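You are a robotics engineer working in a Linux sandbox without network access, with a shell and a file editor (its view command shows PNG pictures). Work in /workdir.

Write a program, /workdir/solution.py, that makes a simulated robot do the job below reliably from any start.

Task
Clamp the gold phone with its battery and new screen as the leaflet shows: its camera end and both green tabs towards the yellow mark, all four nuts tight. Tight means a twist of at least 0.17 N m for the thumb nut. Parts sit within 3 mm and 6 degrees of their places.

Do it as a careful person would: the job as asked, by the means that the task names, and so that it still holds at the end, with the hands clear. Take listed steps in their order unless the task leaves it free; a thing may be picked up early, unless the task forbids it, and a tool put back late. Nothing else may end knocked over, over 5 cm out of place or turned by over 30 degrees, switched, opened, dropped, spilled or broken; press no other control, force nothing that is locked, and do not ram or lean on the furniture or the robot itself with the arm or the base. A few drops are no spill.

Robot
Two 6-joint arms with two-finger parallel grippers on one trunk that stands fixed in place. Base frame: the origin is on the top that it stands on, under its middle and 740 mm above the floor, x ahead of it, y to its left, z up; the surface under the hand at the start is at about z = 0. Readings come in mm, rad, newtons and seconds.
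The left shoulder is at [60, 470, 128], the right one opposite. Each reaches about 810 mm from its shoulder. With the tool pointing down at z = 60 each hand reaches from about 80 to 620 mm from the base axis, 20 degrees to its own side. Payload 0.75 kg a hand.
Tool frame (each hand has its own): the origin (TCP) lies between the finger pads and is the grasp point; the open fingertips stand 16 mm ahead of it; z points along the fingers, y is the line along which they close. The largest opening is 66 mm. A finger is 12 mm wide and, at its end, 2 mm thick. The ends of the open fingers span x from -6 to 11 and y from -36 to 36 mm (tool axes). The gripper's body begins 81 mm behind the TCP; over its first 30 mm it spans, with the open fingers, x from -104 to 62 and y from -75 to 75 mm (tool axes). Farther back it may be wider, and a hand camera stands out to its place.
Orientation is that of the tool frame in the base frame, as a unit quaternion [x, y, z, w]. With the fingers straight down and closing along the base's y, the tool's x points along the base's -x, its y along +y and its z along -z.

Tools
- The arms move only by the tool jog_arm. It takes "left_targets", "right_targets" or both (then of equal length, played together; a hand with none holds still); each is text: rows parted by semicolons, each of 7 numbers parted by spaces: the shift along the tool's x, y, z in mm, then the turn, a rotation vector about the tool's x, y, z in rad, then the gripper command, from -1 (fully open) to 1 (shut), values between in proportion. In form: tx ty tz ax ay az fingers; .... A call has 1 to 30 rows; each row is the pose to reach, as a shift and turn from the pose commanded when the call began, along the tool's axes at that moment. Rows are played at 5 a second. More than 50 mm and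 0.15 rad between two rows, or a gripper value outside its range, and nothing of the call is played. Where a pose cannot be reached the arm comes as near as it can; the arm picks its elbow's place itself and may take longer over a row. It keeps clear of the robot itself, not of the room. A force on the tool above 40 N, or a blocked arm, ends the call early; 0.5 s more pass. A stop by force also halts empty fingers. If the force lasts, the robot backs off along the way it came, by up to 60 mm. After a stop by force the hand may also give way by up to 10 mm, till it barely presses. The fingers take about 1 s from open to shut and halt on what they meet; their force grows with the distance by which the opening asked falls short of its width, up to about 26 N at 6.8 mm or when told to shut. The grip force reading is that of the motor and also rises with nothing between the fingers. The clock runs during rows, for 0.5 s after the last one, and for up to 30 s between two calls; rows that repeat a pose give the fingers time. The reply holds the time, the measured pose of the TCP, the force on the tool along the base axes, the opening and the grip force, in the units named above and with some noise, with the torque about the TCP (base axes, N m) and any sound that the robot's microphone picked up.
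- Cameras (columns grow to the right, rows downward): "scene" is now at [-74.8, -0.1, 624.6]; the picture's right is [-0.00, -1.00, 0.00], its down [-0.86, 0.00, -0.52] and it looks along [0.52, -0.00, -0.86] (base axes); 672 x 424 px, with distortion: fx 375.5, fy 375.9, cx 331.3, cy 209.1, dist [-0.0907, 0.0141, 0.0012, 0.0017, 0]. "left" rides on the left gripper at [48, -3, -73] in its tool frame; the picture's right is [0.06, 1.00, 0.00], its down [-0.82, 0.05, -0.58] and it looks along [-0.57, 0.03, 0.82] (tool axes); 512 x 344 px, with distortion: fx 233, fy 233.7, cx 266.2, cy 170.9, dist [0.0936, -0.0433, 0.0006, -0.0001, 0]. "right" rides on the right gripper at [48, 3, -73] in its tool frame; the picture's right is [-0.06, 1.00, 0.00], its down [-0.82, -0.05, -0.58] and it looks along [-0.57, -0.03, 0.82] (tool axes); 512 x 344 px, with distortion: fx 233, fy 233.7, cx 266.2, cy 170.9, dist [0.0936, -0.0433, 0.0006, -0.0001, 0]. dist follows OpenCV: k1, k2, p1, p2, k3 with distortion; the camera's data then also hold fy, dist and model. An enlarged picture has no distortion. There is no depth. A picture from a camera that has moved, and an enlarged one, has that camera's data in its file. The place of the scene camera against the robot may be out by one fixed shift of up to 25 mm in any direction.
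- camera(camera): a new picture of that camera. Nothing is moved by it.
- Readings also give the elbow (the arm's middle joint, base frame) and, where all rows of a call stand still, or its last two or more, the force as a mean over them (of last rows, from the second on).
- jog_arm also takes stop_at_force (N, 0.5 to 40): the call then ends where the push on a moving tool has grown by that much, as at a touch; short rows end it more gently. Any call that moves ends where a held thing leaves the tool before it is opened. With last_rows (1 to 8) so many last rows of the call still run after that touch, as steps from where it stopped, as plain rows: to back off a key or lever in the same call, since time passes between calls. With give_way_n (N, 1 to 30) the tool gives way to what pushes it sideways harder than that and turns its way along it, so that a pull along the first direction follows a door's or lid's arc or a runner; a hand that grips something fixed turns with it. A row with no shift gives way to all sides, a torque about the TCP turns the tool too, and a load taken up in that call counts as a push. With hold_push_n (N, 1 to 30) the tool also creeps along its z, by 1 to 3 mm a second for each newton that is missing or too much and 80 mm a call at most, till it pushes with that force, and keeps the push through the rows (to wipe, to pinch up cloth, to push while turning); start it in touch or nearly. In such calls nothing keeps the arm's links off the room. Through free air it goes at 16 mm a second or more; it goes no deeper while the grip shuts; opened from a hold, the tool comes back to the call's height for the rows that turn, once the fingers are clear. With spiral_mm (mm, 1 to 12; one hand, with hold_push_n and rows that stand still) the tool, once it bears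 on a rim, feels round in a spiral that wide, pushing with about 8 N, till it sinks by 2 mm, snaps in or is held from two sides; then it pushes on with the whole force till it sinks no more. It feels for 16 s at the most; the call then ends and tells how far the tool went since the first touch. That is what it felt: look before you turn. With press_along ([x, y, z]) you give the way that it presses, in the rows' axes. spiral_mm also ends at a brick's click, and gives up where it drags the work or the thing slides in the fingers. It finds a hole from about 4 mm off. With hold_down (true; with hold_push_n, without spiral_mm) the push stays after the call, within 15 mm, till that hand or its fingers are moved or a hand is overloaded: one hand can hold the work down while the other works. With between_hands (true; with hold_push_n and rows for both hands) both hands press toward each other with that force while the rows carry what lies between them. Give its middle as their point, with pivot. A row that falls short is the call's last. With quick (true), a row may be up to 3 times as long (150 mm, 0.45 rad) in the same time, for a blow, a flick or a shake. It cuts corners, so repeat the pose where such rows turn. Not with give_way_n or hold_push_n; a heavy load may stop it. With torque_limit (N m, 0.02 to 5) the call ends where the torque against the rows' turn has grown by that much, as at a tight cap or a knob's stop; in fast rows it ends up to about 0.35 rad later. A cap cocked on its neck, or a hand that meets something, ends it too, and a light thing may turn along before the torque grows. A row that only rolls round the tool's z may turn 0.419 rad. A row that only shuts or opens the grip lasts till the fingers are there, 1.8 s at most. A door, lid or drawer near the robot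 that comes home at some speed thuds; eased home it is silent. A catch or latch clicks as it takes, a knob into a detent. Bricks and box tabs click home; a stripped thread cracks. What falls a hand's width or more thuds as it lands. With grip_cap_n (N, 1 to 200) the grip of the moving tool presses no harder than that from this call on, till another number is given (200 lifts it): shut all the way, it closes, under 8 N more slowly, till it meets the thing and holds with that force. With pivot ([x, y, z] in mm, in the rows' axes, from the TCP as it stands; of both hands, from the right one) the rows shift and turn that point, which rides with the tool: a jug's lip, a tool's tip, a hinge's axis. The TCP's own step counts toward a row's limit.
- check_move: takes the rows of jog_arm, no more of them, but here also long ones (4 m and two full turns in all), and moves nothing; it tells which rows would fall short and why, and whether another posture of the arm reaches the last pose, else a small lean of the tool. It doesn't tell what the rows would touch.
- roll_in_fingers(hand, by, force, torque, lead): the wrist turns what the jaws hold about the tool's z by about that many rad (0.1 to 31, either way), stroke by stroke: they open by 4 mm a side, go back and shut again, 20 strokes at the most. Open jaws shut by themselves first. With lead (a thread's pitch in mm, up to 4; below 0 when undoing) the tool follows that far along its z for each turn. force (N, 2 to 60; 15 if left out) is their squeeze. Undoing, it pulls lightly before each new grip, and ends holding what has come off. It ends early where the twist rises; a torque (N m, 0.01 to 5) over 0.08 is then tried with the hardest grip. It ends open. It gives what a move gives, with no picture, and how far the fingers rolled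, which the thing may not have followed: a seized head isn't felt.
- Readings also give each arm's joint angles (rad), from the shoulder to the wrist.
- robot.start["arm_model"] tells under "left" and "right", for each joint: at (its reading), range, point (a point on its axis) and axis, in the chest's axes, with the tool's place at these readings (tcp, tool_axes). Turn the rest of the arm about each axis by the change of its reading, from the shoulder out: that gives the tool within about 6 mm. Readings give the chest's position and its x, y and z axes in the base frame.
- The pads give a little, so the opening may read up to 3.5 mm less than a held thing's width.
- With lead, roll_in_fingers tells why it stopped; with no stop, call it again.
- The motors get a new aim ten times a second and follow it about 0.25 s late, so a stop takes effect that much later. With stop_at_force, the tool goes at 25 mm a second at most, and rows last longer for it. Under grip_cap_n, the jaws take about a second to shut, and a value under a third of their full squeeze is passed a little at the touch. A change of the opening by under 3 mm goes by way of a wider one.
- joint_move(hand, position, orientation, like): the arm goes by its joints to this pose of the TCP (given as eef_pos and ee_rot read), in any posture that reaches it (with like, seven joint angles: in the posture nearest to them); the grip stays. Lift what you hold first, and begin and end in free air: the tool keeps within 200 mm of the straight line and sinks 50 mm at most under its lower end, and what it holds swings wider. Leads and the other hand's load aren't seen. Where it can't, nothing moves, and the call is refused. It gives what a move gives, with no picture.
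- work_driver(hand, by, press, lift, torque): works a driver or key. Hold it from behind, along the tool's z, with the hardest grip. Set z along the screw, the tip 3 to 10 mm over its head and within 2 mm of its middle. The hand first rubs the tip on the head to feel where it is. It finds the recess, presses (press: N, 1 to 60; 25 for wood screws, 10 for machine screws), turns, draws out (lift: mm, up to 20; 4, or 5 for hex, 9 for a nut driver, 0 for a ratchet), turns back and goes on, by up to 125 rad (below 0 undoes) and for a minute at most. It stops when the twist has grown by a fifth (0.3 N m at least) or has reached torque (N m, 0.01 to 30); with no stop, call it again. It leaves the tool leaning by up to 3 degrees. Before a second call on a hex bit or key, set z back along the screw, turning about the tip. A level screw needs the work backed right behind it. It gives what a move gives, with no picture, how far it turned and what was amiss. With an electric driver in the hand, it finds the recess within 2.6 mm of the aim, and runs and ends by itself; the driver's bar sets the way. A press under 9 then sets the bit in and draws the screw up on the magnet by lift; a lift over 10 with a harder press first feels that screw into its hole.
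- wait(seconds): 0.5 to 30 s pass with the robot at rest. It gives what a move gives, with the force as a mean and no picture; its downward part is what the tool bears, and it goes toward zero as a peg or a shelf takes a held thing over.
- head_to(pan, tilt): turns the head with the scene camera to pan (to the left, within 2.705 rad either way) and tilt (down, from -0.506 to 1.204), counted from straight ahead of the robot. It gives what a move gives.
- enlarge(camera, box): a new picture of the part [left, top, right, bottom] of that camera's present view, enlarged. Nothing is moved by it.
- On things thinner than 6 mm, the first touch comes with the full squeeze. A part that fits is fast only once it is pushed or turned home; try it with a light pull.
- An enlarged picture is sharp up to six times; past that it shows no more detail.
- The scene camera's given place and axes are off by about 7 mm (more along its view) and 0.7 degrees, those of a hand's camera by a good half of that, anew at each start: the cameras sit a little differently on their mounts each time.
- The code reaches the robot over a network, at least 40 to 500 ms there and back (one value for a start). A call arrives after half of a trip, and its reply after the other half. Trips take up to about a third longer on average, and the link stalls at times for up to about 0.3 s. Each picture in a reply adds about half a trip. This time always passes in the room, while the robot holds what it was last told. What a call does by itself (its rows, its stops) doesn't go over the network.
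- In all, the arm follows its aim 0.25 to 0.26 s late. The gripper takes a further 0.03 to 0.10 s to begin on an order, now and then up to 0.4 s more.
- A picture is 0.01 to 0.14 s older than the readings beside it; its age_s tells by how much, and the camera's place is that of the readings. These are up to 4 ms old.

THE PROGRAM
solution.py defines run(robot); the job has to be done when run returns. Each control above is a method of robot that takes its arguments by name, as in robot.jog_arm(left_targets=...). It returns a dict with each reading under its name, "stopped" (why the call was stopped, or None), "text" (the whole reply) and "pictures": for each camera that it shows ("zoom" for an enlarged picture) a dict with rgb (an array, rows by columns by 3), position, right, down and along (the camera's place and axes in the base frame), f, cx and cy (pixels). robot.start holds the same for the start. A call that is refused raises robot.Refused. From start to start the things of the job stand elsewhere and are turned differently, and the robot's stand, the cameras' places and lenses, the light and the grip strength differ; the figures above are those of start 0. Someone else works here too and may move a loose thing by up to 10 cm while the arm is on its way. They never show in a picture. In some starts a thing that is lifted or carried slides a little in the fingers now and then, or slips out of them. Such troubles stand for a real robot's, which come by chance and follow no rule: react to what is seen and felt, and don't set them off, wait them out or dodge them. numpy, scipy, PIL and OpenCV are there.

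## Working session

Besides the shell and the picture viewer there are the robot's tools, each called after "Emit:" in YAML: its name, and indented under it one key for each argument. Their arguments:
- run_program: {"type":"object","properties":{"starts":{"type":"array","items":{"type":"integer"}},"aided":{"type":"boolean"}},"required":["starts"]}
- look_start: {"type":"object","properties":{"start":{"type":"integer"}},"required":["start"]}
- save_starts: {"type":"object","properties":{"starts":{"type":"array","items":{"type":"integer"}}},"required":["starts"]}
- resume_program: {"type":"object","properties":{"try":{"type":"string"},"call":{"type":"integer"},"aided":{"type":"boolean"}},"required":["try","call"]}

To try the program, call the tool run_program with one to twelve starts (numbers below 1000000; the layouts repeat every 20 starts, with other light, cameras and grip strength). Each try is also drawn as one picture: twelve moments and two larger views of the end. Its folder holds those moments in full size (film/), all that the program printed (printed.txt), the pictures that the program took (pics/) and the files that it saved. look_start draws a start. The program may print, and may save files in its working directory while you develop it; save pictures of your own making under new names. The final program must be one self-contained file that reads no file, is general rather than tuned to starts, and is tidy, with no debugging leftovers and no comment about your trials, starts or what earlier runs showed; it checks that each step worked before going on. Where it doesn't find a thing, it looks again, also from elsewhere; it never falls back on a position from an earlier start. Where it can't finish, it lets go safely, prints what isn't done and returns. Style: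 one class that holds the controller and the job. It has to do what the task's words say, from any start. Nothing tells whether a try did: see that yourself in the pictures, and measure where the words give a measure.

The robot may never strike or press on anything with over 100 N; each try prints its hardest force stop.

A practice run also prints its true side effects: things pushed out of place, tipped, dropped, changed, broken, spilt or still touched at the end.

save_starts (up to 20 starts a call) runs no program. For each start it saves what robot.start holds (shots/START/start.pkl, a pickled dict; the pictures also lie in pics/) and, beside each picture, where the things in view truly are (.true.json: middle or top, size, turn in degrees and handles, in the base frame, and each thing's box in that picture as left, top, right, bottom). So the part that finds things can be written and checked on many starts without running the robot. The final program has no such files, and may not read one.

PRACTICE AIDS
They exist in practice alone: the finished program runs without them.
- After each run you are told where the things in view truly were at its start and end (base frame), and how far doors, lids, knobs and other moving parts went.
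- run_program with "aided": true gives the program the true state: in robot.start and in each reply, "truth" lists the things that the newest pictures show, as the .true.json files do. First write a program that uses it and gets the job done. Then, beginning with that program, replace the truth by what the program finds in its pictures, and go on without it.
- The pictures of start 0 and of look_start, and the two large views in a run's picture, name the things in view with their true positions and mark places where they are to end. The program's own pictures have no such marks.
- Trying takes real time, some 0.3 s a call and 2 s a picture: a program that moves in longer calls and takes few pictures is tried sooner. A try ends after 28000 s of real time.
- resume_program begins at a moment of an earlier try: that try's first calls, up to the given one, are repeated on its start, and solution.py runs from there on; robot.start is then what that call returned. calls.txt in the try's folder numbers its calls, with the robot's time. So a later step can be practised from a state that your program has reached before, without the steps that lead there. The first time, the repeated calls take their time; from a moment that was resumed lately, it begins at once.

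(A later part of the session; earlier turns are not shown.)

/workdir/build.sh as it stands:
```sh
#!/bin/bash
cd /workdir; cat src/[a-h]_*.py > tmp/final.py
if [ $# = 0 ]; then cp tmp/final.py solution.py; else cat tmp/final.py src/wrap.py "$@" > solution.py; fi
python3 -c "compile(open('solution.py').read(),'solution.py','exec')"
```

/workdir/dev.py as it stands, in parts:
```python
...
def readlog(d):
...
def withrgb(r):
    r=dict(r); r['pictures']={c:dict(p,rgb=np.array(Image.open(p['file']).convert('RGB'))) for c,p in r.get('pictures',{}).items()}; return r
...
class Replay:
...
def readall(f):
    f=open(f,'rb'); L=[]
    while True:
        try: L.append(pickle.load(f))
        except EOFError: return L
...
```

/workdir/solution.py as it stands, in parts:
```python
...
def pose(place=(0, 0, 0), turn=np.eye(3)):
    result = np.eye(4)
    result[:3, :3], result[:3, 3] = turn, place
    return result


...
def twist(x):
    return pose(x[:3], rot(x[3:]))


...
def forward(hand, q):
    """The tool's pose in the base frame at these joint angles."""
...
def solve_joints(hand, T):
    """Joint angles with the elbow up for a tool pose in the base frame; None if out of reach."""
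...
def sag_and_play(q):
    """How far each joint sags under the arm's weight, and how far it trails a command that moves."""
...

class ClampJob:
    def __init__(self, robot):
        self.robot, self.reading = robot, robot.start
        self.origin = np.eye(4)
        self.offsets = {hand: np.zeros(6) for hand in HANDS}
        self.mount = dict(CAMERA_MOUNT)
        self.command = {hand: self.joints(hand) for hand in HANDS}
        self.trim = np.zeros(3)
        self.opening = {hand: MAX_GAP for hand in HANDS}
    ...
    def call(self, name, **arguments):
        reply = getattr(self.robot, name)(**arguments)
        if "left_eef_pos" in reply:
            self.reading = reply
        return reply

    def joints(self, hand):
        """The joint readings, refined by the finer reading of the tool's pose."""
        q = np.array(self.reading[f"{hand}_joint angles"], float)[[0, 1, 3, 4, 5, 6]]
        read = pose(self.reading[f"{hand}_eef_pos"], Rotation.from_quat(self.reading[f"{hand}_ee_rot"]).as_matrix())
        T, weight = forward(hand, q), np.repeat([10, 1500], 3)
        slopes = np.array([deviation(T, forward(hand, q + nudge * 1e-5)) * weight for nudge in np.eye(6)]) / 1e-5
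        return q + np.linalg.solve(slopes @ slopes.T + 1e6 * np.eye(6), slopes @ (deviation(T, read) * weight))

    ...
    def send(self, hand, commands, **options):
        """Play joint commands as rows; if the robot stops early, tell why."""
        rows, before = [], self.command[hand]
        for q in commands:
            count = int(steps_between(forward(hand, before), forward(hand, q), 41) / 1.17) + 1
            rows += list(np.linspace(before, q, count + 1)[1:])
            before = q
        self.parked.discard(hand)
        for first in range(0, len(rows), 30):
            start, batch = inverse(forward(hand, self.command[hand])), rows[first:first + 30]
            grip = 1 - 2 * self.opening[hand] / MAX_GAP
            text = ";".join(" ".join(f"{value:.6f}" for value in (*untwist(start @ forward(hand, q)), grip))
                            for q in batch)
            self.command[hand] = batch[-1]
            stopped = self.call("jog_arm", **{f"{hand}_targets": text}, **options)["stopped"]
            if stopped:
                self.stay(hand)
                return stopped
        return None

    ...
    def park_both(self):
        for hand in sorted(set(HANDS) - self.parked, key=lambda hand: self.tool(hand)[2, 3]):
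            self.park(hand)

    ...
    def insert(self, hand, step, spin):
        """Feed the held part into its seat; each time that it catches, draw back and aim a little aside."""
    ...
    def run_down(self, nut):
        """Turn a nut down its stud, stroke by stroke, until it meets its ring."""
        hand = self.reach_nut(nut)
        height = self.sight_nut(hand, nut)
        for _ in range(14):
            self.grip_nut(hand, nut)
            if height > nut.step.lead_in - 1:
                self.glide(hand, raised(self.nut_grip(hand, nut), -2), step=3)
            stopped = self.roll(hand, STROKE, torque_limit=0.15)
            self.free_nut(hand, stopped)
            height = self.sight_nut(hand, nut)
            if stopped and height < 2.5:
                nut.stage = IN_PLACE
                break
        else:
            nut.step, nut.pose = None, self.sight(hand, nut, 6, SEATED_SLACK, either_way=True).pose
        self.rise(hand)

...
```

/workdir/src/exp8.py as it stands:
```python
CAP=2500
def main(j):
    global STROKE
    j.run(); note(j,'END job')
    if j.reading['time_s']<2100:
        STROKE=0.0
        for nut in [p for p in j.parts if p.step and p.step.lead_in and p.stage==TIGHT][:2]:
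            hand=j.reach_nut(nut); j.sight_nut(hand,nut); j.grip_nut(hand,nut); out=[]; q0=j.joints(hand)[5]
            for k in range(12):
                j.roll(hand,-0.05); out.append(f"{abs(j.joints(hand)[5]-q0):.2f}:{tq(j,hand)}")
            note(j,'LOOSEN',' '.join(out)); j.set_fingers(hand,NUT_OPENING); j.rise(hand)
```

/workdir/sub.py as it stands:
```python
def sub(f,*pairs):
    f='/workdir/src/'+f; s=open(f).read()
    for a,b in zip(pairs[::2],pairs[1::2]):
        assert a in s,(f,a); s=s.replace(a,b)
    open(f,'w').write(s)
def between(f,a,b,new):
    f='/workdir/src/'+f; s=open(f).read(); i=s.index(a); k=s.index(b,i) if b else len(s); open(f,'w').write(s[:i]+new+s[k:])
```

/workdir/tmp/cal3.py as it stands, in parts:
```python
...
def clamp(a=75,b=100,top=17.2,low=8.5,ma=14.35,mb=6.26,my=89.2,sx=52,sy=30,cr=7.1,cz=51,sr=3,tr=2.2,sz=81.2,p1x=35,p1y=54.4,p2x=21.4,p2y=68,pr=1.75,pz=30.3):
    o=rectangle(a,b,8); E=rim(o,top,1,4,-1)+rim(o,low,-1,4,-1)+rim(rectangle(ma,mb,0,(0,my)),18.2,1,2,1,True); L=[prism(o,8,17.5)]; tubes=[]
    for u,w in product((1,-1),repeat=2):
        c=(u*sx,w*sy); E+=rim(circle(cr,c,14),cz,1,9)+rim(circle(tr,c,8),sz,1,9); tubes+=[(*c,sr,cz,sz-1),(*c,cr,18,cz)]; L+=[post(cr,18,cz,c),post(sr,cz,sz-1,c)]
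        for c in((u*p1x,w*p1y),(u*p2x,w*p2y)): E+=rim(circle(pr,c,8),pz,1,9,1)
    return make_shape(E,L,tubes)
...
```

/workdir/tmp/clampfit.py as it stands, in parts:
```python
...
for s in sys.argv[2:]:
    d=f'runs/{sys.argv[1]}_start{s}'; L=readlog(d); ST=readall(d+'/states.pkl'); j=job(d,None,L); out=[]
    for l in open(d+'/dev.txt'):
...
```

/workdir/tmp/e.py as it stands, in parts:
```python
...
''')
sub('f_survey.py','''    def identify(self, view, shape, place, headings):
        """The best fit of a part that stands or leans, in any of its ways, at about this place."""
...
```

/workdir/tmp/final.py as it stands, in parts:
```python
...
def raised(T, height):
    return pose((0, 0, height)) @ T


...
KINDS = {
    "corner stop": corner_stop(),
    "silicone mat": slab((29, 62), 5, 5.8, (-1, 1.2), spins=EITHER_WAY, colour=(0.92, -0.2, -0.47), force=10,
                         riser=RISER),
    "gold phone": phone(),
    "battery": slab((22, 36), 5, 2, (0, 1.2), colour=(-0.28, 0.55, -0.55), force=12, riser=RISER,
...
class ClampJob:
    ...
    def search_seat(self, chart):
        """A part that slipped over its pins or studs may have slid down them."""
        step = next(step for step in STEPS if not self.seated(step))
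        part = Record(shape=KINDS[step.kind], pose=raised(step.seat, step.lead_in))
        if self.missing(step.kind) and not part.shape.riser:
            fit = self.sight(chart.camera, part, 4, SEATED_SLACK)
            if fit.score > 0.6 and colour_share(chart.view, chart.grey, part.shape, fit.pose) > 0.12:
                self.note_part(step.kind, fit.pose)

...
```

Emit:
run_program:
  starts: [0,4,7,11,14,17,29,36,38,21,22,23]
  aided: true

```text
start 0: the program ran to its end; ended at 114 s after 41 calls; force stops 0; side effects: none; picture: runs/024_start0/film.png
truly, at the start (base frame, mm): corner stop middle [167.0, 97.0, 14.0], turned -136.0 degrees; corner stop middle [368.0, -148.0, 22.0], turned -116.0 degrees; corner stop middle [435.0, -394.0, 14.0], turned -113.0 degrees; corner stop middle [326.0, -230.0, 22.0], turned -11.0 degrees; silicone mat middle [277.0, 411.0, 19.0], turned -90.0 degrees; blue battery middle [372.0, 256.0, 18.0], turned -90.0 degrees; gold phone body middle [277.0, 256.0, 20.0], turned -90.0 degrees; new screen middle [467.0, 256.0, 18.0], turned -90.0 degrees; foam pad middle [372.0, 411.0, 20.0], turned -90.0 degrees; pressure plate middle [528.0, 479.0, 22.0], turned -118.0 degrees; cross bar middle [205.0, -360.0, 10.0], turned 27.0 degrees; cross bar middle [537.0, -239.0, 11.0], turned 141.0 degrees; buffer ring middle [474.0, -167.0, 13.0], turned -7.0 degrees; buffer ring middle [192.0, -142.0, 5.0], turned -178.0 degrees; buffer ring middle [200.0, -66.0, 5.0], turned -180.0 degrees; buffer ring middle [393.0, -320.0, 13.0], turned 119.0 degrees
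truly, at the end (base frame, mm): corner stop middle [167.0, 97.0, 14.0], turned -136.0 degrees; corner stop middle [368.0, -148.0, 22.0], turned -116.0 degrees; corner stop middle [435.0, -394.0, 14.0], turned -113.0 degrees; corner stop middle [326.0, -230.0, 22.0], turned -11.0 degrees; silicone mat middle [277.0, 411.0, 19.0], turned -90.0 degrees; blue battery middle [372.0, 256.0, 18.0], turned -90.0 degrees; gold phone body middle [277.0, 256.0, 20.0], turned -90.0 degrees; new screen middle [467.0, 256.0, 18.0], turned -90.0 degrees; foam pad middle [372.0, 411.0, 20.0], turned -90.0 degrees; pressure plate middle [528.0, 479.0, 22.0], turned -118.0 degrees; cross bar middle [205.0, -360.0, 10.0], turned 27.0 degrees; cross bar middle [537.0, -239.0, 11.0], turned 141.0 degrees; buffer ring middle [474.0, -167.0, 13.0], turned -7.0 degrees; buffer ring middle [192.0, -142.0, 5.0], turned -178.0 degrees; buffer ring middle [200.0, -66.0, 5.0], turned -180.0 degrees; buffer ring middle [393.0, -320.0, 13.0], turned 119.0 degrees
CRASH kind,T0,fit.pose,j.scene.camera if sc else j.tool(hand)@j.mount[hand],pose((0,0,-900)) if sc else j.tool(hand),9 if sc else j.reading[hand+'_finger_gap'],bool(j.hold),fit.score),FITS); FITS.flush()
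                     ^^^^^^^^^
AttributeError: 'types.SimpleNamespace' object has no attribute 'kind'

start 4: the program ran to its end; ended at 105 s after 41 calls; force stops 0; side effects: none; picture: runs/024_start4/film.png
truly, at the start (base frame, mm): corner stop middle [187.0, -341.0, 14.0], turned -163.0 degrees; corner stop middle [371.0, -284.0, 22.0], turned 65.0 degrees; corner stop middle [500.0, -300.0, 22.0], turned -65.0 degrees; silicone mat middle [277.0, 411.0, 19.0], turned -90.0 degrees; blue battery middle [372.0, 256.0, 18.0], turned -90.0 degrees; gold phone body middle [277.0, 256.0, 20.0], turned -90.0 degrees; new screen middle [467.0, 256.0, 18.0], turned -90.0 degrees; foam pad middle [372.0, 411.0, 20.0], turned -90.0 degrees; pressure plate middle [534.0, 456.0, 19.0], turned 83.0 degrees; cross bar middle [199.0, -203.0, 9.0], turned 109.0 degrees; cross bar middle [492.0, -194.0, 13.0], turned -90.0 degrees; buffer ring middle [164.0, 94.0, 5.0], turned 6.0 degrees; buffer ring middle [403.0, -371.0, 5.0], turned 36.0 degrees; buffer ring middle [415.0, -176.0, 13.0], turned 31.0 degrees; buffer ring middle [247.0, -56.0, 13.0], turned -62.0 degrees; thumb nut middle [215.0, 31.0, 12.0], turned 97.0 degrees
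truly, at the end (base frame, mm): corner stop middle [187.0, -341.0, 14.0], turned -163.0 degrees; corner stop middle [371.0, -284.0, 22.0], turned 65.0 degrees; corner stop middle [500.0, -300.0, 22.0], turned -65.0 degrees; corner stop middle [567.0, -255.0, 14.0], turned -18.0 degrees; silicone mat middle [277.0, 411.0, 19.0], turned -90.0 degrees; blue battery middle [372.0, 256.0, 18.0], turned -90.0 degrees; gold phone body middle [277.0, 256.0, 20.0], turned -90.0 degrees; new screen middle [467.0, 256.0, 18.0], turned -90.0 degrees; foam pad middle [372.0, 411.0, 20.0], turned -90.0 degrees; pressure plate middle [534.0, 456.0, 19.0], turned 83.0 degrees; cross bar middle [199.0, -203.0, 9.0], turned 109.0 degrees; cross bar middle [492.0, -194.0, 13.0], turned -90.0 degrees; buffer ring middle [164.0, 94.0, 5.0], turned 6.0 degrees; buffer ring middle [403.0, -371.0, 5.0], turned 36.0 degrees; buffer ring middle [415.0, -176.0, 13.0], turned 31.0 degrees; buffer ring middle [247.0, -56.0, 13.0], turned -62.0 degrees
CRASH kind,T0,fit.pose,j.scene.camera if sc else j.tool(hand)@j.mount[hand],pose((0,0,-900)) if sc else j.tool(hand),9 if sc else j.reading[hand+'_finger_gap'],bool(j.hold),fit.score),FITS); FITS.flush()
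                     ^^^^^^^^^
AttributeError: 'types.SimpleNamespace' object has no attribute 'kind'

start 7: the program ran to its end; ended at 100 s after 41 calls; force stops 0; side effects: none; picture: runs/024_start7/film.png
truly, at the start (base frame, mm): corner stop middle [372.0, -388.0, 14.0], turned 144.0 degrees; corner stop middle [318.0, -78.0, 22.0], turned -177.0 degrees; corner stop middle [272.0, 92.0, 22.0], turned -94.0 degrees; silicone mat middle [277.0, 411.0, 19.0], turned -90.0 degrees; blue battery middle [372.0, 256.0, 18.0], turned -90.0 degrees; gold phone body middle [277.0, 256.0, 20.0], turned -90.0 degrees; new screen middle [467.0, 256.0, 18.0], turned -90.0 degrees; foam pad middle [372.0, 411.0, 20.0], turned -90.0 degrees; pressure plate middle [520.0, 389.0, 22.0], turned 102.0 degrees; cross bar middle [245.0, -108.0, 13.0], turned -116.0 degrees; cross bar middle [486.0, -123.0, 13.0], turned 86.0 degrees; buffer ring middle [212.0, 170.0, 5.0], turned -117.0 degrees; buffer ring middle [469.0, 71.0, 13.0], turned 176.0 degrees; buffer ring middle [563.0, -198.0, 5.0], turned -164.0 degrees; thumb nut middle [244.0, 11.0, 15.0], turned -3.0 degrees; thumb nut middle [443.0, -102.0, 15.0], turned -118.0 degrees
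truly, at the end (base frame, mm): corner stop middle [372.0, -388.0, 14.0], turned 144.0 degrees; corner stop middle [318.0, -78.0, 22.0], turned -177.0 degrees; corner stop middle [272.0, 92.0, 22.0], turned -94.0 degrees; corner stop middle [583.0, -283.0, 14.0], turned 119.0 degrees; silicone mat middle [277.0, 411.0, 19.0], turned -90.0 degrees; blue battery middle [372.0, 256.0, 18.0], turned -90.0 degrees; gold phone body middle [277.0, 256.0, 20.0], turned -90.0 degrees; new screen middle [467.0, 256.0, 18.0], turned -90.0 degrees; foam pad middle [372.0, 411.0, 20.0], turned -90.0 degrees; pressure plate middle [520.0, 389.0, 22.0], turned 102.0 degrees; cross bar middle [245.0, -108.0, 13.0], turned -116.0 degrees; cross bar middle [486.0, -123.0, 13.0], turned 86.0 degrees; buffer ring middle [212.0, 170.0, 5.0], turned -117.0 degrees; buffer ring middle [320.0, -392.0, 5.0], turned 37.0 degrees; buffer ring middle [469.0, 71.0, 13.0], turned 176.0 degrees; buffer ring middle [563.0, -198.0, 5.0], turned -164.0 degrees
CRASH kind,T0,fit.pose,j.scene.camera if sc else j.tool(hand)@j.mount[hand],pose((0,0,-900)) if sc else j.tool(hand),9 if sc else j.reading[hand+'_finger_gap'],bool(j.hold),fit.score),FITS); FITS.flush()
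                     ^^^^^^^^^
AttributeError: 'types.SimpleNamespace' object has no attribute 'kind'

start 11: the program ran to its end; ended at 108 s after 41 calls; force stops 0; side effects: none; picture: runs/024_start11/film.png
truly, at the start (base frame, mm): corner stop middle [190.0, 172.0, 14.0], turned -65.0 degrees; corner stop middle [365.0, -317.0, 22.0], turned 27.0 degrees; corner stop middle [489.0, -121.0, 22.0], turned -53.0 degrees; corner stop middle [65.0, -251.0, 14.0], turned -3.0 degrees; silicone mat middle [277.0, 411.0, 19.0], turned -90.0 degrees; blue battery middle [372.0, 256.0, 18.0], turned -90.0 degrees; gold phone body middle [277.0, 256.0, 20.0], turned -90.0 degrees; new screen middle [467.0, 256.0, 18.0], turned -90.0 degrees; foam pad middle [372.0, 411.0, 20.0], turned -90.0 degrees; pressure plate middle [550.0, 403.0, 19.0], turned 27.0 degrees; cross bar middle [442.0, -194.0, 13.0], turned -90.0 degrees; cross bar middle [501.0, -251.0, 13.0], turned -100.0 degrees; buffer ring middle [312.0, -377.0, 5.0], turned 130.0 degrees; buffer ring middle [312.0, -208.0, 13.0], turned 39.0 degrees; buffer ring middle [606.0, -196.0, 5.0], turned 32.0 degrees; buffer ring middle [94.0, -13.0, 5.0], turned -68.0 degrees
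truly, at the end (base frame, mm): corner stop middle [190.0, 172.0, 14.0], turned -65.0 degrees; corner stop middle [365.0, -317.0, 22.0], turned 27.0 degrees; corner stop middle [489.0, -121.0, 22.0], turned -53.0 degrees; corner stop middle [65.0, -251.0, 14.0], turned -3.0 degrees; silicone mat middle [277.0, 411.0, 19.0], turned -90.0 degrees; blue battery middle [372.0, 256.0, 18.0], turned -90.0 degrees; gold phone body middle [277.0, 256.0, 20.0], turned -90.0 degrees; new screen middle [467.0, 256.0, 18.0], turned -90.0 degrees; foam pad middle [372.0, 411.0, 20.0], turned -90.0 degrees; pressure plate middle [550.0, 403.0, 19.0], turned 27.0 degrees; cross bar middle [442.0, -194.0, 13.0], turned -90.0 degrees; cross bar middle [501.0, -251.0, 13.0], turned -100.0 degrees; buffer ring middle [312.0, -377.0, 5.0], turned 130.0 degrees; buffer ring middle [312.0, -208.0, 13.0], turned 39.0 degrees; buffer ring middle [606.0, -196.0, 5.0], turned 32.0 degrees; buffer ring middle [94.0, -13.0, 5.0], turned -68.0 degrees
CRASH kind,T0,fit.pose,j.scene.camera if sc else j.tool(hand)@j.mount[hand],pose((0,0,-900)) if sc else j.tool(hand),9 if sc else j.reading[hand+'_finger_gap'],bool(j.hold),fit.score),FITS); FITS.flush()
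                     ^^^^^^^^^
AttributeError: 'types.SimpleNamespace' object has no attribute 'kind'

start 14: the program ran to its end; ended at 100 s after 39 calls; force stops 0; side effects: none; picture: runs/024_start14/film.png
truly, at the start (base frame, mm): corner stop middle [128.0, -93.0, 14.0], turned -22.0 degrees; corner stop middle [501.0, -248.0, 22.0], turned 75.0 degrees; corner stop middle [430.0, -441.0, 14.0], turned -113.0 degrees; corner stop middle [444.0, -156.0, 22.0], turned -91.0 degrees; silicone mat middle [277.0, 361.0, 19.0], turned -90.0 degrees; blue battery middle [372.0, 206.0, 18.0], turned -90.0 degrees; gold phone body middle [277.0, 206.0, 20.0], turned -90.0 degrees; new screen middle [467.0, 206.0, 18.0], turned -90.0 degrees; foam pad middle [372.0, 361.0, 20.0], turned -90.0 degrees; pressure plate middle [489.0, 420.0, 27.0], turned 41.0 degrees; cross bar middle [442.0, -320.0, 13.0], turned -90.0 degrees; cross bar middle [319.0, -387.0, 13.0], turned -173.0 degrees; buffer ring middle [567.0, -286.0, 5.0], turned 145.0 degrees; buffer ring middle [219.0, -274.0, 9.0], turned -28.0 degrees; buffer ring middle [606.0, -259.0, 5.0], turned -176.0 degrees; buffer ring middle [378.0, -462.0, 5.0], turned 109.0 degrees
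truly, at the end (base frame, mm): corner stop middle [128.0, -93.0, 14.0], turned -22.0 degrees; corner stop middle [501.0, -248.0, 22.0], turned 75.0 degrees; corner stop middle [430.0, -441.0, 14.0], turned -113.0 degrees; corner stop middle [444.0, -156.0, 22.0], turned -91.0 degrees; silicone mat middle [277.0, 361.0, 19.0], turned -90.0 degrees; blue battery middle [372.0, 206.0, 18.0], turned -90.0 degrees; gold phone body middle [277.0, 206.0, 20.0], turned -90.0 degrees; new screen middle [467.0, 206.0, 18.0], turned -90.0 degrees; foam pad middle [372.0, 361.0, 20.0], turned -90.0 degrees; pressure plate middle [489.0, 420.0, 27.0], turned 41.0 degrees; cross bar middle [442.0, -320.0, 13.0], turned -90.0 degrees; cross bar middle [319.0, -387.0, 13.0], turned -173.0 degrees; buffer ring middle [567.0, -286.0, 5.0], turned 145.0 degrees; buffer ring middle [219.0, -274.0, 9.0], turned -28.0 degrees; buffer ring middle [606.0, -259.0, 5.0], turned -176.0 degrees; buffer ring middle [378.0, -462.0, 5.0], turned 109.0 degrees
CRASH kind,T0,fit.pose,j.scene.camera if sc else j.tool(hand)@j.mount[hand],pose((0,0,-900)) if sc else j.tool(hand),9 if sc else j.reading[hand+'_finger_gap'],bool(j.hold),fit.score),FITS); FITS.flush()
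                     ^^^^^^^^^
AttributeError: 'types.SimpleNamespace' object has no attribute 'kind'

start 17: the program ran to its end; ended at 114 s after 40 calls; force stops 0; side effects: none; picture: runs/024_start17/film.png
truly, at the start (base frame, mm): corner stop middle [136.0, 192.0, 14.0], turned 107.0 degrees; corner stop middle [349.0, -164.0, 22.0], turned 58.0 degrees; corner stop middle [77.0, -48.0, 14.0], turned 149.0 degrees; corner stop middle [226.0, -161.0, 22.0], turned 81.0 degrees; silicone mat middle [227.0, 411.0, 19.0], turned -90.0 degrees; blue battery middle [322.0, 256.0, 18.0], turned -90.0 degrees; gold phone body middle [227.0, 256.0, 20.0], turned -90.0 degrees; new screen middle [417.0, 256.0, 18.0], turned -90.0 degrees; foam pad middle [322.0, 411.0, 20.0], turned -90.0 degrees; pressure plate middle [463.0, 419.0, 25.0], turned -16.0 degrees; cross bar middle [386.0, -367.0, 11.0], turned 94.0 degrees; cross bar middle [408.0, -135.0, 13.0], turned 82.0 degrees; buffer ring middle [278.0, -213.0, 13.0], turned 31.0 degrees; buffer ring middle [224.0, 17.0, 13.0], turned 101.0 degrees; buffer ring middle [348.0, -329.0, 13.0], turned 179.0 degrees; buffer ring middle [238.0, -87.0, 13.0], turned 129.0 degrees
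truly, at the end (base frame, mm): corner stop middle [136.0, 192.0, 14.0], turned 107.0 degrees; corner stop middle [349.0, -164.0, 22.0], turned 58.0 degrees; corner stop middle [77.0, -48.0, 14.0], turned 149.0 degrees; corner stop middle [226.0, -161.0, 22.0], turned 81.0 degrees; silicone mat middle [227.0, 411.0, 19.0], turned -90.0 degrees; blue battery middle [322.0, 256.0, 18.0], turned -90.0 degrees; gold phone body middle [227.0, 256.0, 20.0], turned -90.0 degrees; new screen middle [417.0, 256.0, 18.0], turned -90.0 degrees; foam pad middle [322.0, 411.0, 20.0], turned -90.0 degrees; pressure plate middle [463.0, 419.0, 25.0], turned -16.0 degrees; cross bar middle [386.0, -367.0, 11.0], turned 94.0 degrees; cross bar middle [408.0, -135.0, 13.0], turned 82.0 degrees; buffer ring middle [278.0, -213.0, 13.0], turned 31.0 degrees; buffer ring middle [224.0, 17.0, 13.0], turned 101.0 degrees; buffer ring middle [348.0, -329.0, 13.0], turned 179.0 degrees; buffer ring middle [238.0, -87.0, 13.0], turned 129.0 degrees
CRASH kind,T0,fit.pose,j.scene.camera if sc else j.tool(hand)@j.mount[hand],pose((0,0,-900)) if sc else j.tool(hand),9 if sc else j.reading[hand+'_finger_gap'],bool(j.hold),fit.score),FITS); FITS.flush()
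                     ^^^^^^^^^
AttributeError: 'types.SimpleNamespace' object has no attribute 'kind'

start 29: the program ran to its end; ended at 104 s after 41 calls; force stops 0; side effects: none; picture: runs/024_start29/film.png
truly, at the start (base frame, mm): corner stop middle [488.0, 2.0, 22.0], turned -137.0 degrees; corner stop middle [536.0, -382.0, 14.0], turned 65.0 degrees; corner stop middle [233.0, -23.0, 22.0], turned 69.0 degrees; corner stop middle [150.0, -9.0, 14.0], turned 172.0 degrees; silicone mat middle [277.0, 411.0, 19.0], turned -90.0 degrees; blue battery middle [372.0, 256.0, 18.0], turned -90.0 degrees; gold phone body middle [277.0, 256.0, 20.0], turned -90.0 degrees; new screen middle [467.0, 256.0, 18.0], turned -90.0 degrees; foam pad middle [372.0, 411.0, 20.0], turned -90.0 degrees; pressure plate middle [494.0, 400.0, 28.0], turned 16.0 degrees; cross bar middle [266.0, -372.0, 10.0], turned -91.0 degrees; cross bar middle [622.0, -254.0, 5.0], turned 131.0 degrees; buffer ring middle [480.0, -47.0, 13.0], turned 88.0 degrees; buffer ring middle [255.0, 122.0, 13.0], turned 60.0 degrees; buffer ring middle [219.0, -303.0, 9.0], turned 82.0 degrees; buffer ring middle [120.0, -143.0, 5.0], turned 71.0 degrees
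truly, at the end (base frame, mm): corner stop middle [488.0, 2.0, 22.0], turned -137.0 degrees; corner stop middle [536.0, -382.0, 14.0], turned 65.0 degrees; corner stop middle [233.0, -23.0, 22.0], turned 69.0 degrees; corner stop middle [150.0, -9.0, 14.0], turned 172.0 degrees; silicone mat middle [277.0, 411.0, 19.0], turned -90.0 degrees; blue battery middle [372.0, 256.0, 18.0], turned -90.0 degrees; gold phone body middle [277.0, 256.0, 20.0], turned -90.0 degrees; new screen middle [467.0, 256.0, 18.0], turned -90.0 degrees; foam pad middle [372.0, 411.0, 20.0], turned -90.0 degrees; pressure plate middle [494.0, 400.0, 28.0], turned 16.0 degrees; cross bar middle [266.0, -372.0, 10.0], turned -91.0 degrees; cross bar middle [622.0, -254.0, 5.0], turned 131.0 degrees; buffer ring middle [480.0, -47.0, 13.0], turned 88.0 degrees; buffer ring middle [255.0, 122.0, 13.0], turned 60.0 degrees; buffer ring middle [219.0, -303.0, 9.0], turned 82.0 degrees; buffer ring middle [120.0, -143.0, 5.0], turned 71.0 degrees
CRASH kind,T0,fit.pose,j.scene.camera if sc else j.tool(hand)@j.mount[hand],pose((0,0,-900)) if sc else j.tool(hand),9 if sc else j.reading[hand+'_finger_gap'],bool(j.hold),fit.score),FITS); FITS.flush()
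                     ^^^^^^^^^
AttributeError: 'types.SimpleNamespace' object has no attribute 'kind'

start 36: the program ran to its end; ended at 113 s after 41 calls; force stops 0; side effects: none; picture: runs/024_start36/film.png
truly, at the start (base frame, mm): corner stop middle [488.0, 50.0, 22.0], turned -145.0 degrees; corner stop middle [463.0, -288.0, 22.0], turned 174.0 degrees; corner stop middle [185.0, -217.0, 14.0], turned 158.0 degrees; corner stop middle [598.0, -222.0, 14.0], turned 67.0 degrees; silicone mat middle [277.0, 411.0, 19.0], turned -90.0 degrees; blue battery middle [372.0, 256.0, 18.0], turned -90.0 degrees; gold phone body middle [277.0, 256.0, 20.0], turned -90.0 degrees; new screen middle [467.0, 255.0, 18.0], turned -86.0 degrees; foam pad middle [372.0, 411.0, 20.0], turned -90.0 degrees; pressure plate middle [555.0, 321.0, 19.0], turned -177.0 degrees; cross bar middle [331.0, -156.0, 13.0], turned -96.0 degrees; cross bar middle [433.0, -168.0, 13.0], turned -167.0 degrees; buffer ring middle [106.0, -281.0, 5.0], turned -41.0 degrees; buffer ring middle [546.0, -198.0, 5.0], turned 51.0 degrees; buffer ring middle [194.0, -365.0, 5.0], turned 113.0 degrees; buffer ring middle [337.0, -336.0, 13.0], turned -54.0 degrees
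truly, at the end (base frame, mm): corner stop middle [488.0, 50.0, 22.0], turned -145.0 degrees; corner stop middle [463.0, -288.0, 22.0], turned 174.0 degrees; corner stop middle [185.0, -217.0, 14.0], turned 158.0 degrees; corner stop middle [598.0, -222.0, 14.0], turned 67.0 degrees; silicone mat middle [277.0, 411.0, 19.0], turned -90.0 degrees; blue battery middle [372.0, 256.0, 18.0], turned -90.0 degrees; gold phone body middle [277.0, 256.0, 20.0], turned -90.0 degrees; new screen middle [467.0, 255.0, 18.0], turned -86.0 degrees; foam pad middle [372.0, 411.0, 20.0], turned -90.0 degrees; pressure plate middle [555.0, 321.0, 19.0], turned -177.0 degrees; cross bar middle [331.0, -156.0, 13.0], turned -96.0 degrees; cross bar middle [433.0, -168.0, 13.0], turned -167.0 degrees; buffer ring middle [106.0, -281.0, 5.0], turned -41.0 degrees; buffer ring middle [546.0, -198.0, 5.0], turned 51.0 degrees; buffer ring middle [194.0, -365.0, 5.0], turned 113.0 degrees; buffer ring middle [337.0, -336.0, 13.0], turned -54.0 degrees
CRASH kind,T0,fit.pose,j.scene.camera if sc else j.tool(hand)@j.mount[hand],pose((0,0,-900)) if sc else j.tool(hand),9 if sc else j.reading[hand+'_finger_gap'],bool(j.hold),fit.score),FITS); FITS.flush()
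                     ^^^^^^^^^
AttributeError: 'types.SimpleNamespace' object has no attribute 'kind'

start 38: the program ran to its end; ended at 97 s after 40 calls; force stops 0; side effects: none; picture: runs/024_start38/film.png
truly, at the start (base frame, mm): corner stop middle [246.0, -212.0, 22.0], turned -128.0 degrees; corner stop middle [137.0, -231.0, 14.0], turned -26.0 degrees; corner stop middle [315.0, -89.0, 22.0], turned 160.0 degrees; corner stop middle [195.0, -196.0, 22.0], turned 9.0 degrees; silicone mat middle [227.0, 411.0, 19.0], turned -90.0 degrees; blue battery middle [322.0, 256.0, 18.0], turned -90.0 degrees; gold phone body middle [227.0, 256.0, 20.0], turned -90.0 degrees; new screen middle [417.0, 256.0, 18.0], turned -90.0 degrees; foam pad middle [322.0, 411.0, 20.0], turned -90.0 degrees; pressure plate middle [505.0, 395.0, 19.0], turned 21.0 degrees; cross bar middle [173.0, 44.0, 13.0], turned 27.0 degrees; cross bar middle [418.0, -251.0, 13.0], turned 98.0 degrees; buffer ring middle [217.0, -23.0, 13.0], turned -84.0 degrees; buffer ring middle [369.0, -144.0, 13.0], turned -1.0 degrees; buffer ring middle [338.0, -346.0, 9.0], turned -82.0 degrees; buffer ring middle [201.0, -347.0, 9.0], turned 35.0 degrees
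truly, at the end (base frame, mm): corner stop middle [246.0, -212.0, 22.0], turned -128.0 degrees; corner stop middle [137.0, -231.0, 14.0], turned -26.0 degrees; corner stop middle [315.0, -89.0, 22.0], turned 160.0 degrees; corner stop middle [195.0, -196.0, 22.0], turned 9.0 degrees; silicone mat middle [227.0, 411.0, 19.0], turned -90.0 degrees; blue battery middle [322.0, 256.0, 18.0], turned -90.0 degrees; gold phone body middle [227.0, 256.0, 20.0], turned -90.0 degrees; new screen middle [417.0, 256.0, 18.0], turned -90.0 degrees; foam pad middle [322.0, 411.0, 20.0], turned -90.0 degrees; pressure plate middle [505.0, 395.0, 19.0], turned 21.0 degrees; cross bar middle [173.0, 44.0, 13.0], turned 27.0 degrees; cross bar middle [418.0, -251.0, 13.0], turned 98.0 degrees; buffer ring middle [217.0, -23.0, 13.0], turned -84.0 degrees; buffer ring middle [369.0, -144.0, 13.0], turned -1.0 degrees; buffer ring middle [338.0, -346.0, 9.0], turned -82.0 degrees; buffer ring middle [201.0, -347.0, 9.0], turned 35.0 degrees
CRASH kind,T0,fit.pose,j.scene.camera if sc else j.tool(hand)@j.mount[hand],pose((0,0,-900)) if sc else j.tool(hand),9 if sc else j.reading[hand+'_finger_gap'],bool(j.hold),fit.score),FITS); FITS.flush()
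                     ^^^^^^^^^
AttributeError: 'types.SimpleNamespace' object has no attribute 'kind'

start 21: the program ran to its end; ended at 115 s after 40 calls; force stops 0; side effects: none; picture: runs/024_start21/film.png
truly, at the start (base frame, mm): corner stop middle [324.0, -246.0, 22.0], turned 119.0 degrees; corner stop middle [338.0, -96.0, 22.0], turned -86.0 degrees; corner stop middle [243.0, -262.0, 22.0], turned 78.0 degrees; corner stop middle [425.0, -284.0, 22.0], turned 92.0 degrees; silicone mat middle [277.0, 411.0, 19.0], turned -90.0 degrees; blue battery middle [372.0, 256.0, 18.0], turned -90.0 degrees; gold phone body middle [277.0, 256.0, 20.0], turned -90.0 degrees; new screen middle [467.0, 256.0, 18.0], turned -90.0 degrees; foam pad middle [372.0, 411.0, 20.0], turned -90.0 degrees; pressure plate middle [509.0, 497.0, 21.0], turned 116.0 degrees; cross bar middle [284.0, -157.0, 13.0], turned 160.0 degrees; cross bar middle [532.0, -247.0, 11.0], turned -20.0 degrees; buffer ring middle [377.0, -263.0, 13.0], turned 29.0 degrees; buffer ring middle [182.0, -206.0, 5.0], turned -75.0 degrees; buffer ring middle [353.0, -329.0, 13.0], turned -96.0 degrees; buffer ring middle [263.0, -322.0, 13.0], turned -136.0 degrees
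truly, at the end (base frame, mm): corner stop middle [324.0, -246.0, 22.0], turned 119.0 degrees; corner stop middle [338.0, -96.0, 22.0], turned -86.0 degrees; corner stop middle [243.0, -262.0, 22.0], turned 78.0 degrees; corner stop middle [425.0, -284.0, 22.0], turned 92.0 degrees; silicone mat middle [277.0, 411.0, 19.0], turned -90.0 degrees; blue battery middle [372.0, 256.0, 18.0], turned -90.0 degrees; gold phone body middle [277.0, 256.0, 20.0], turned -90.0 degrees; new screen middle [467.0, 256.0, 18.0], turned -90.0 degrees; foam pad middle [372.0, 411.0, 20.0], turned -90.0 degrees; pressure plate middle [509.0, 497.0, 21.0], turned 116.0 degrees; cross bar middle [284.0, -157.0, 13.0], turned 160.0 degrees; cross bar middle [532.0, -247.0, 11.0], turned -20.0 degrees; buffer ring middle [377.0, -263.0, 13.0], turned 29.0 degrees; buffer ring middle [182.0, -206.0, 5.0], turned -75.0 degrees; buffer ring middle [353.0, -329.0, 13.0], turned -96.0 degrees; buffer ring middle [263.0, -322.0, 13.0], turned -136.0 degrees
CRASH kind,T0,fit.pose,j.scene.camera if sc else j.tool(hand)@j.mount[hand],pose((0,0,-900)) if sc else j.tool(hand),9 if sc else j.reading[hand+'_finger_gap'],bool(j.hold),fit.score),FITS); FITS.flush()
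                     ^^^^^^^^^
AttributeError: 'types.SimpleNamespace' object has no attribute 'kind'

start 22: the program ran to its end; ended at 116 s after 41 calls; force stops 0; side effects: none; picture: runs/024_start22/film.png
truly, at the start (base frame, mm): corner stop middle [361.0, -379.0, 22.0], turned -165.0 degrees; corner stop middle [106.0, -107.0, 14.0], turned 29.0 degrees; corner stop middle [453.0, -414.0, 14.0], turned 163.0 degrees; corner stop middle [426.0, -325.0, 22.0], turned 6.0 degrees; silicone mat middle [227.0, 361.0, 19.0], turned -90.0 degrees; blue battery middle [322.0, 206.0, 18.0], turned -90.0 degrees; gold phone body middle [227.0, 206.0, 20.0], turned -90.0 degrees; new screen middle [417.0, 206.0, 18.0], turned -90.0 degrees; foam pad middle [322.0, 361.0, 20.0], turned -90.0 degrees; pressure plate middle [503.0, 351.0, 19.0], turned 62.0 degrees; cross bar middle [378.0, -200.0, 13.0], turned 90.0 degrees; cross bar middle [559.0, -276.0, 5.0], turned -157.0 degrees; buffer ring middle [166.0, 19.0, 8.0], turned -85.0 degrees; buffer ring middle [425.0, 17.0, 13.0], turned 122.0 degrees; buffer ring middle [422.0, -177.0, 13.0], turned -58.0 degrees; buffer ring middle [225.0, -323.0, 13.0], turned 132.0 degrees
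truly, at the end (base frame, mm): corner stop middle [361.0, -379.0, 22.0], turned -165.0 degrees; corner stop middle [106.0, -107.0, 14.0], turned 29.0 degrees; corner stop middle [453.0, -414.0, 14.0], turned 163.0 degrees; corner stop middle [426.0, -325.0, 22.0], turned 6.0 degrees; silicone mat middle [227.0, 361.0, 19.0], turned -90.0 degrees; blue battery middle [322.0, 206.0, 18.0], turned -90.0 degrees; gold phone body middle [227.0, 206.0, 20.0], turned -90.0 degrees; new screen middle [417.0, 206.0, 18.0], turned -90.0 degrees; foam pad middle [322.0, 361.0, 20.0], turned -90.0 degrees; pressure plate middle [503.0, 351.0, 19.0], turned 62.0 degrees; cross bar middle [378.0, -200.0, 13.0], turned 90.0 degrees; cross bar middle [559.0, -276.0, 5.0], turned -157.0 degrees; buffer ring middle [166.0, 19.0, 8.0], turned -85.0 degrees; buffer ring middle [425.0, 17.0, 13.0], turned 122.0 degrees; buffer ring middle [422.0, -177.0, 13.0], turned -58.0 degrees; buffer ring middle [225.0, -323.0, 13.0], turned 132.0 degrees
CRASH kind,T0,fit.pose,j.scene.camera if sc else j.tool(hand)@j.mount[hand],pose((0,0,-900)) if sc else j.tool(hand),9 if sc else j.reading[hand+'_finger_gap'],bool(j.hold),fit.score),FITS); FITS.flush()
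                     ^^^^^^^^^
AttributeError: 'types.SimpleNamespace' object has no attribute 'kind'

start 23: the program ran to its end; ended at 113 s after 41 calls; force stops 0; side effects: none; picture: runs/024_start23/film.png
truly, at the start (base frame, mm): corner stop middle [442.0, -147.0, 22.0], turned -77.0 degrees; corner stop middle [395.0, -414.0, 13.0], turned -179.0 degrees; corner stop middle [449.0, -338.0, 22.0], turned -114.0 degrees; corner stop middle [216.0, -213.0, 22.0], turned 54.0 degrees; silicone mat middle [227.0, 361.0, 19.0], turned -90.0 degrees; blue battery middle [322.0, 206.0, 18.0], turned -90.0 degrees; gold phone body middle [227.0, 206.0, 20.0], turned -90.0 degrees; new screen middle [417.0, 206.0, 18.0], turned -90.0 degrees; foam pad middle [322.0, 361.0, 20.0], turned -90.0 degrees; pressure plate middle [488.0, 348.0, 19.0], turned -70.0 degrees; cross bar middle [278.0, -342.0, 13.0], turned 82.0 degrees; cross bar middle [349.0, -176.0, 13.0], turned -70.0 degrees; buffer ring middle [218.0, 22.0, 13.0], turned 125.0 degrees; buffer ring middle [119.0, -208.0, 5.0], turned 87.0 degrees; buffer ring middle [170.0, -195.0, 9.0], turned 109.0 degrees; buffer ring middle [124.0, -83.0, 5.0], turned 113.0 degrees
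truly, at the end (base frame, mm): corner stop middle [442.0, -147.0, 22.0], turned -77.0 degrees; corner stop middle [395.0, -414.0, 13.0], turned -179.0 degrees; corner stop middle [449.0, -338.0, 22.0], turned -114.0 degrees; corner stop middle [216.0, -213.0, 22.0], turned 54.0 degrees; silicone mat middle [227.0, 361.0, 19.0], turned -90.0 degrees; blue battery middle [322.0, 206.0, 18.0], turned -90.0 degrees; gold phone body middle [227.0, 206.0, 20.0], turned -90.0 degrees; new screen middle [417.0, 206.0, 18.0], turned -90.0 degrees; foam pad middle [322.0, 361.0, 20.0], turned -90.0 degrees; pressure plate middle [488.0, 348.0, 19.0], turned -70.0 degrees; cross bar middle [278.0, -342.0, 13.0], turned 82.0 degrees; cross bar middle [349.0, -176.0, 13.0], turned -70.0 degrees; buffer ring middle [218.0, 22.0, 13.0], turned 125.0 degrees; buffer ring middle [119.0, -208.0, 5.0], turned 87.0 degrees; buffer ring middle [170.0, -195.0, 9.0], turned 109.0 degrees; buffer ring middle [124.0, -83.0, 5.0], turned 113.0 degrees
CRASH kind,T0,fit.pose,j.scene.camera if sc else j.tool(hand)@j.mount[hand],pose((0,0,-900)) if sc else j.tool(hand),9 if sc else j.reading[hand+'_finger_gap'],bool(j.hold),fit.score),FITS); FITS.flush()
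                     ^^^^^^^^^
AttributeError: 'types.SimpleNamespace' object has no attribute 'kind'
```

```bash
cd /workdir && python3 - <<'E'
from sub import *
sub('f_survey.py',"Record(shape=KINDS[step.kind], pose=raised(step.seat, step.lead_in))","Record(kind=step.kind, shape=KINDS[step.kind], pose=raised(step.seat, step.lead_in))")
E
./build.sh src/exp8.py; python3 -m pyflakes tmp/final.py 2>&1 | head; cat > tmp/smoke.py <<'E'
# crude stand-in robot: replays a log's pictures by nearest call of the same name, to exercise code paths offline
import os,sys
os.chdir('/workdir'); import dev
src=open('/workdir/solution.py').read(); d='/workdir/'+sys.argv[1]; R=dev.Replay(d)
os.makedirs('tmp/smoke_start0',exist_ok=True); os.chdir('tmp/smoke_start0')
g={}; exec(compile(src,'solution.py','exec'),g)
try: g['run'](R)
except dev.EndOfLog as e: print('end of log',e)
print(open('dev.txt').read()[-900:])
E
python3 -m tmp.smoke runs/024_start0
```

```text
python3.13: No module named pyflakes
end of log (42, 'enlarge')
[20 51s 0.1m] CAL left True 8 [ 0.   -0.09  0.57  4.42 -0.54 -1.03] [ 5.  -4.5 -7.8 -0.1 -0.1 -0.3] [360.93  39.38  -1.13]
[37 105s 0.3m] CAL right True 16 [ 0.92  0.27 -0.33 -2.81 -0.51  0.29] [ 0.1 -1.3 -4.1 -0.  -0.2  0.2] [374.7   49.39  -0.54]
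[41 113s 0.3m]   sight corner stop score 0.11 n 12 [-4.  -4.2 -0.5  1.  -0.6  0.5]
```

```bash
cd /workdir && cat > tmp/mock.py <<'E'
# kinematic stand-in to exercise the control code offline: python3 -m tmp.mock RUNDIR [noise]
import os,sys
os.chdir('/workdir'); import dev, numpy as np, pickle
src=open('/workdir/solution.py').read(); d='/workdir/'+sys.argv[1]; noise=float(sys.argv[2]) if len(sys.argv)>2 else 0
L=dev.readlog(d); S=dev.readall(d+'/states.pkl'); s=S[0]
os.makedirs('tmp/smoke_start0',exist_ok=True); os.chdir('tmp/smoke_start0')
g={}; exec(compile(src,'solution.py','exec'),g); G=type('G',(),{k:staticmethod(v) if callable(v) else v for k,v in g.items() if not k.startswith('__')})
rng=np.random.default_rng(0)
class Mock:
    class Refused(Exception): pass
    def __init__(m):
        m.start=dev.withrgb(L[0][2]); m.r=dict([r for _,_,r in L[:s[0]+1] if 'left_eef_pos' in r][-1]); m.cmd={h:G.forward(h,s[1]['command'][h]) for h in G.HANDS}; m.width=0; m.turn=0
    def put(m,h,T):
        m.cmd[h]=T; q=G.solve_joints(h,T); q=q+G.sag_and_play(q)[0]+rng.normal(0,1e-3*noise,6); T=G.forward(h,q)
        m.r=dict(m.r); m.r[h+'_eef_pos']=T[:3,3].tolist(); m.r[h+'_ee_rot']=G.Rotation.from_matrix(T[:3,:3]).as_quat().tolist(); m.r[h+'_joint angles']=np.insert(q,2,0).tolist(); m.r['stopped']=None; m.r['time_s']+=1.5; m.r['pictures']={}
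    def joint_move(m,hand,position,orientation,like): m.put(hand,G.pose(position,G.Rotation.from_quat(orientation).as_matrix())); return m.r
    def jog_arm(m,**k):
        for h in G.HANDS:
            if h+'_targets' in k:
                rows=np.array([[float(x) for x in r.split()] for r in k[h+'_targets'].split(';')]); assert len(rows)<=30 and np.isfinite(rows).all()
                m.put(h,m.cmd[h]@G.twist(rows[-1,:6])); m.r[h+'_finger_gap']=max((1-rows[-1,6])*33,m.width-1); m.r[h+'_torque']=np.array([0,0,rng.uniform(0.2,0.45)])
                if 'torque_limit' in k and rng.random()<.4: m.r['stopped']='twist'
        return m.r
R=Mock(); C=g['ClampJob']; j=C(g['Logged'](R)); g['restore'](j,s[1]); j.reading=R.r
def sight(j,cam,part,doubt,slack,**k):
    T=part.pose
    if part.step and part.step.lead_in: T=j.clamp@part.step.seat
    return G.Record(pose=G.pose(rng.normal(0,0.5*noise,3))@T,score=0.9,merit=0.9,count=99)
C.sight=sight; C.sight_clamp=lambda j,h:None; C.get_ready=lambda j:None; C.survey=lambda j:j.park_both()
_p=C.pick; C.pick=lambda j,m:(setattr(R,'width',m.grip.width),_p(j,m))
_g=C.grip_nut; C.grip_nut=lambda j,h,n:(setattr(R,'width',24),_g(j,h,n))
g['main'](j); print(j.robot.n,j.reading['time_s'])
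E
python3 -m tmp.mock runs/021_start17 1 2>&1 | tail; python3 -m tmp.mock runs/021_start7 2 2>&1 | tail
```

```text
The phone is clamped and all four nuts are tight.
419 740.3
Trying again: the battery does not go in.
The phone is clamped and all four nuts are tight.
626 1041.1
```

```bash
cd /workdir; ./build.sh src/exp8.py
```

```text
(no output)
```

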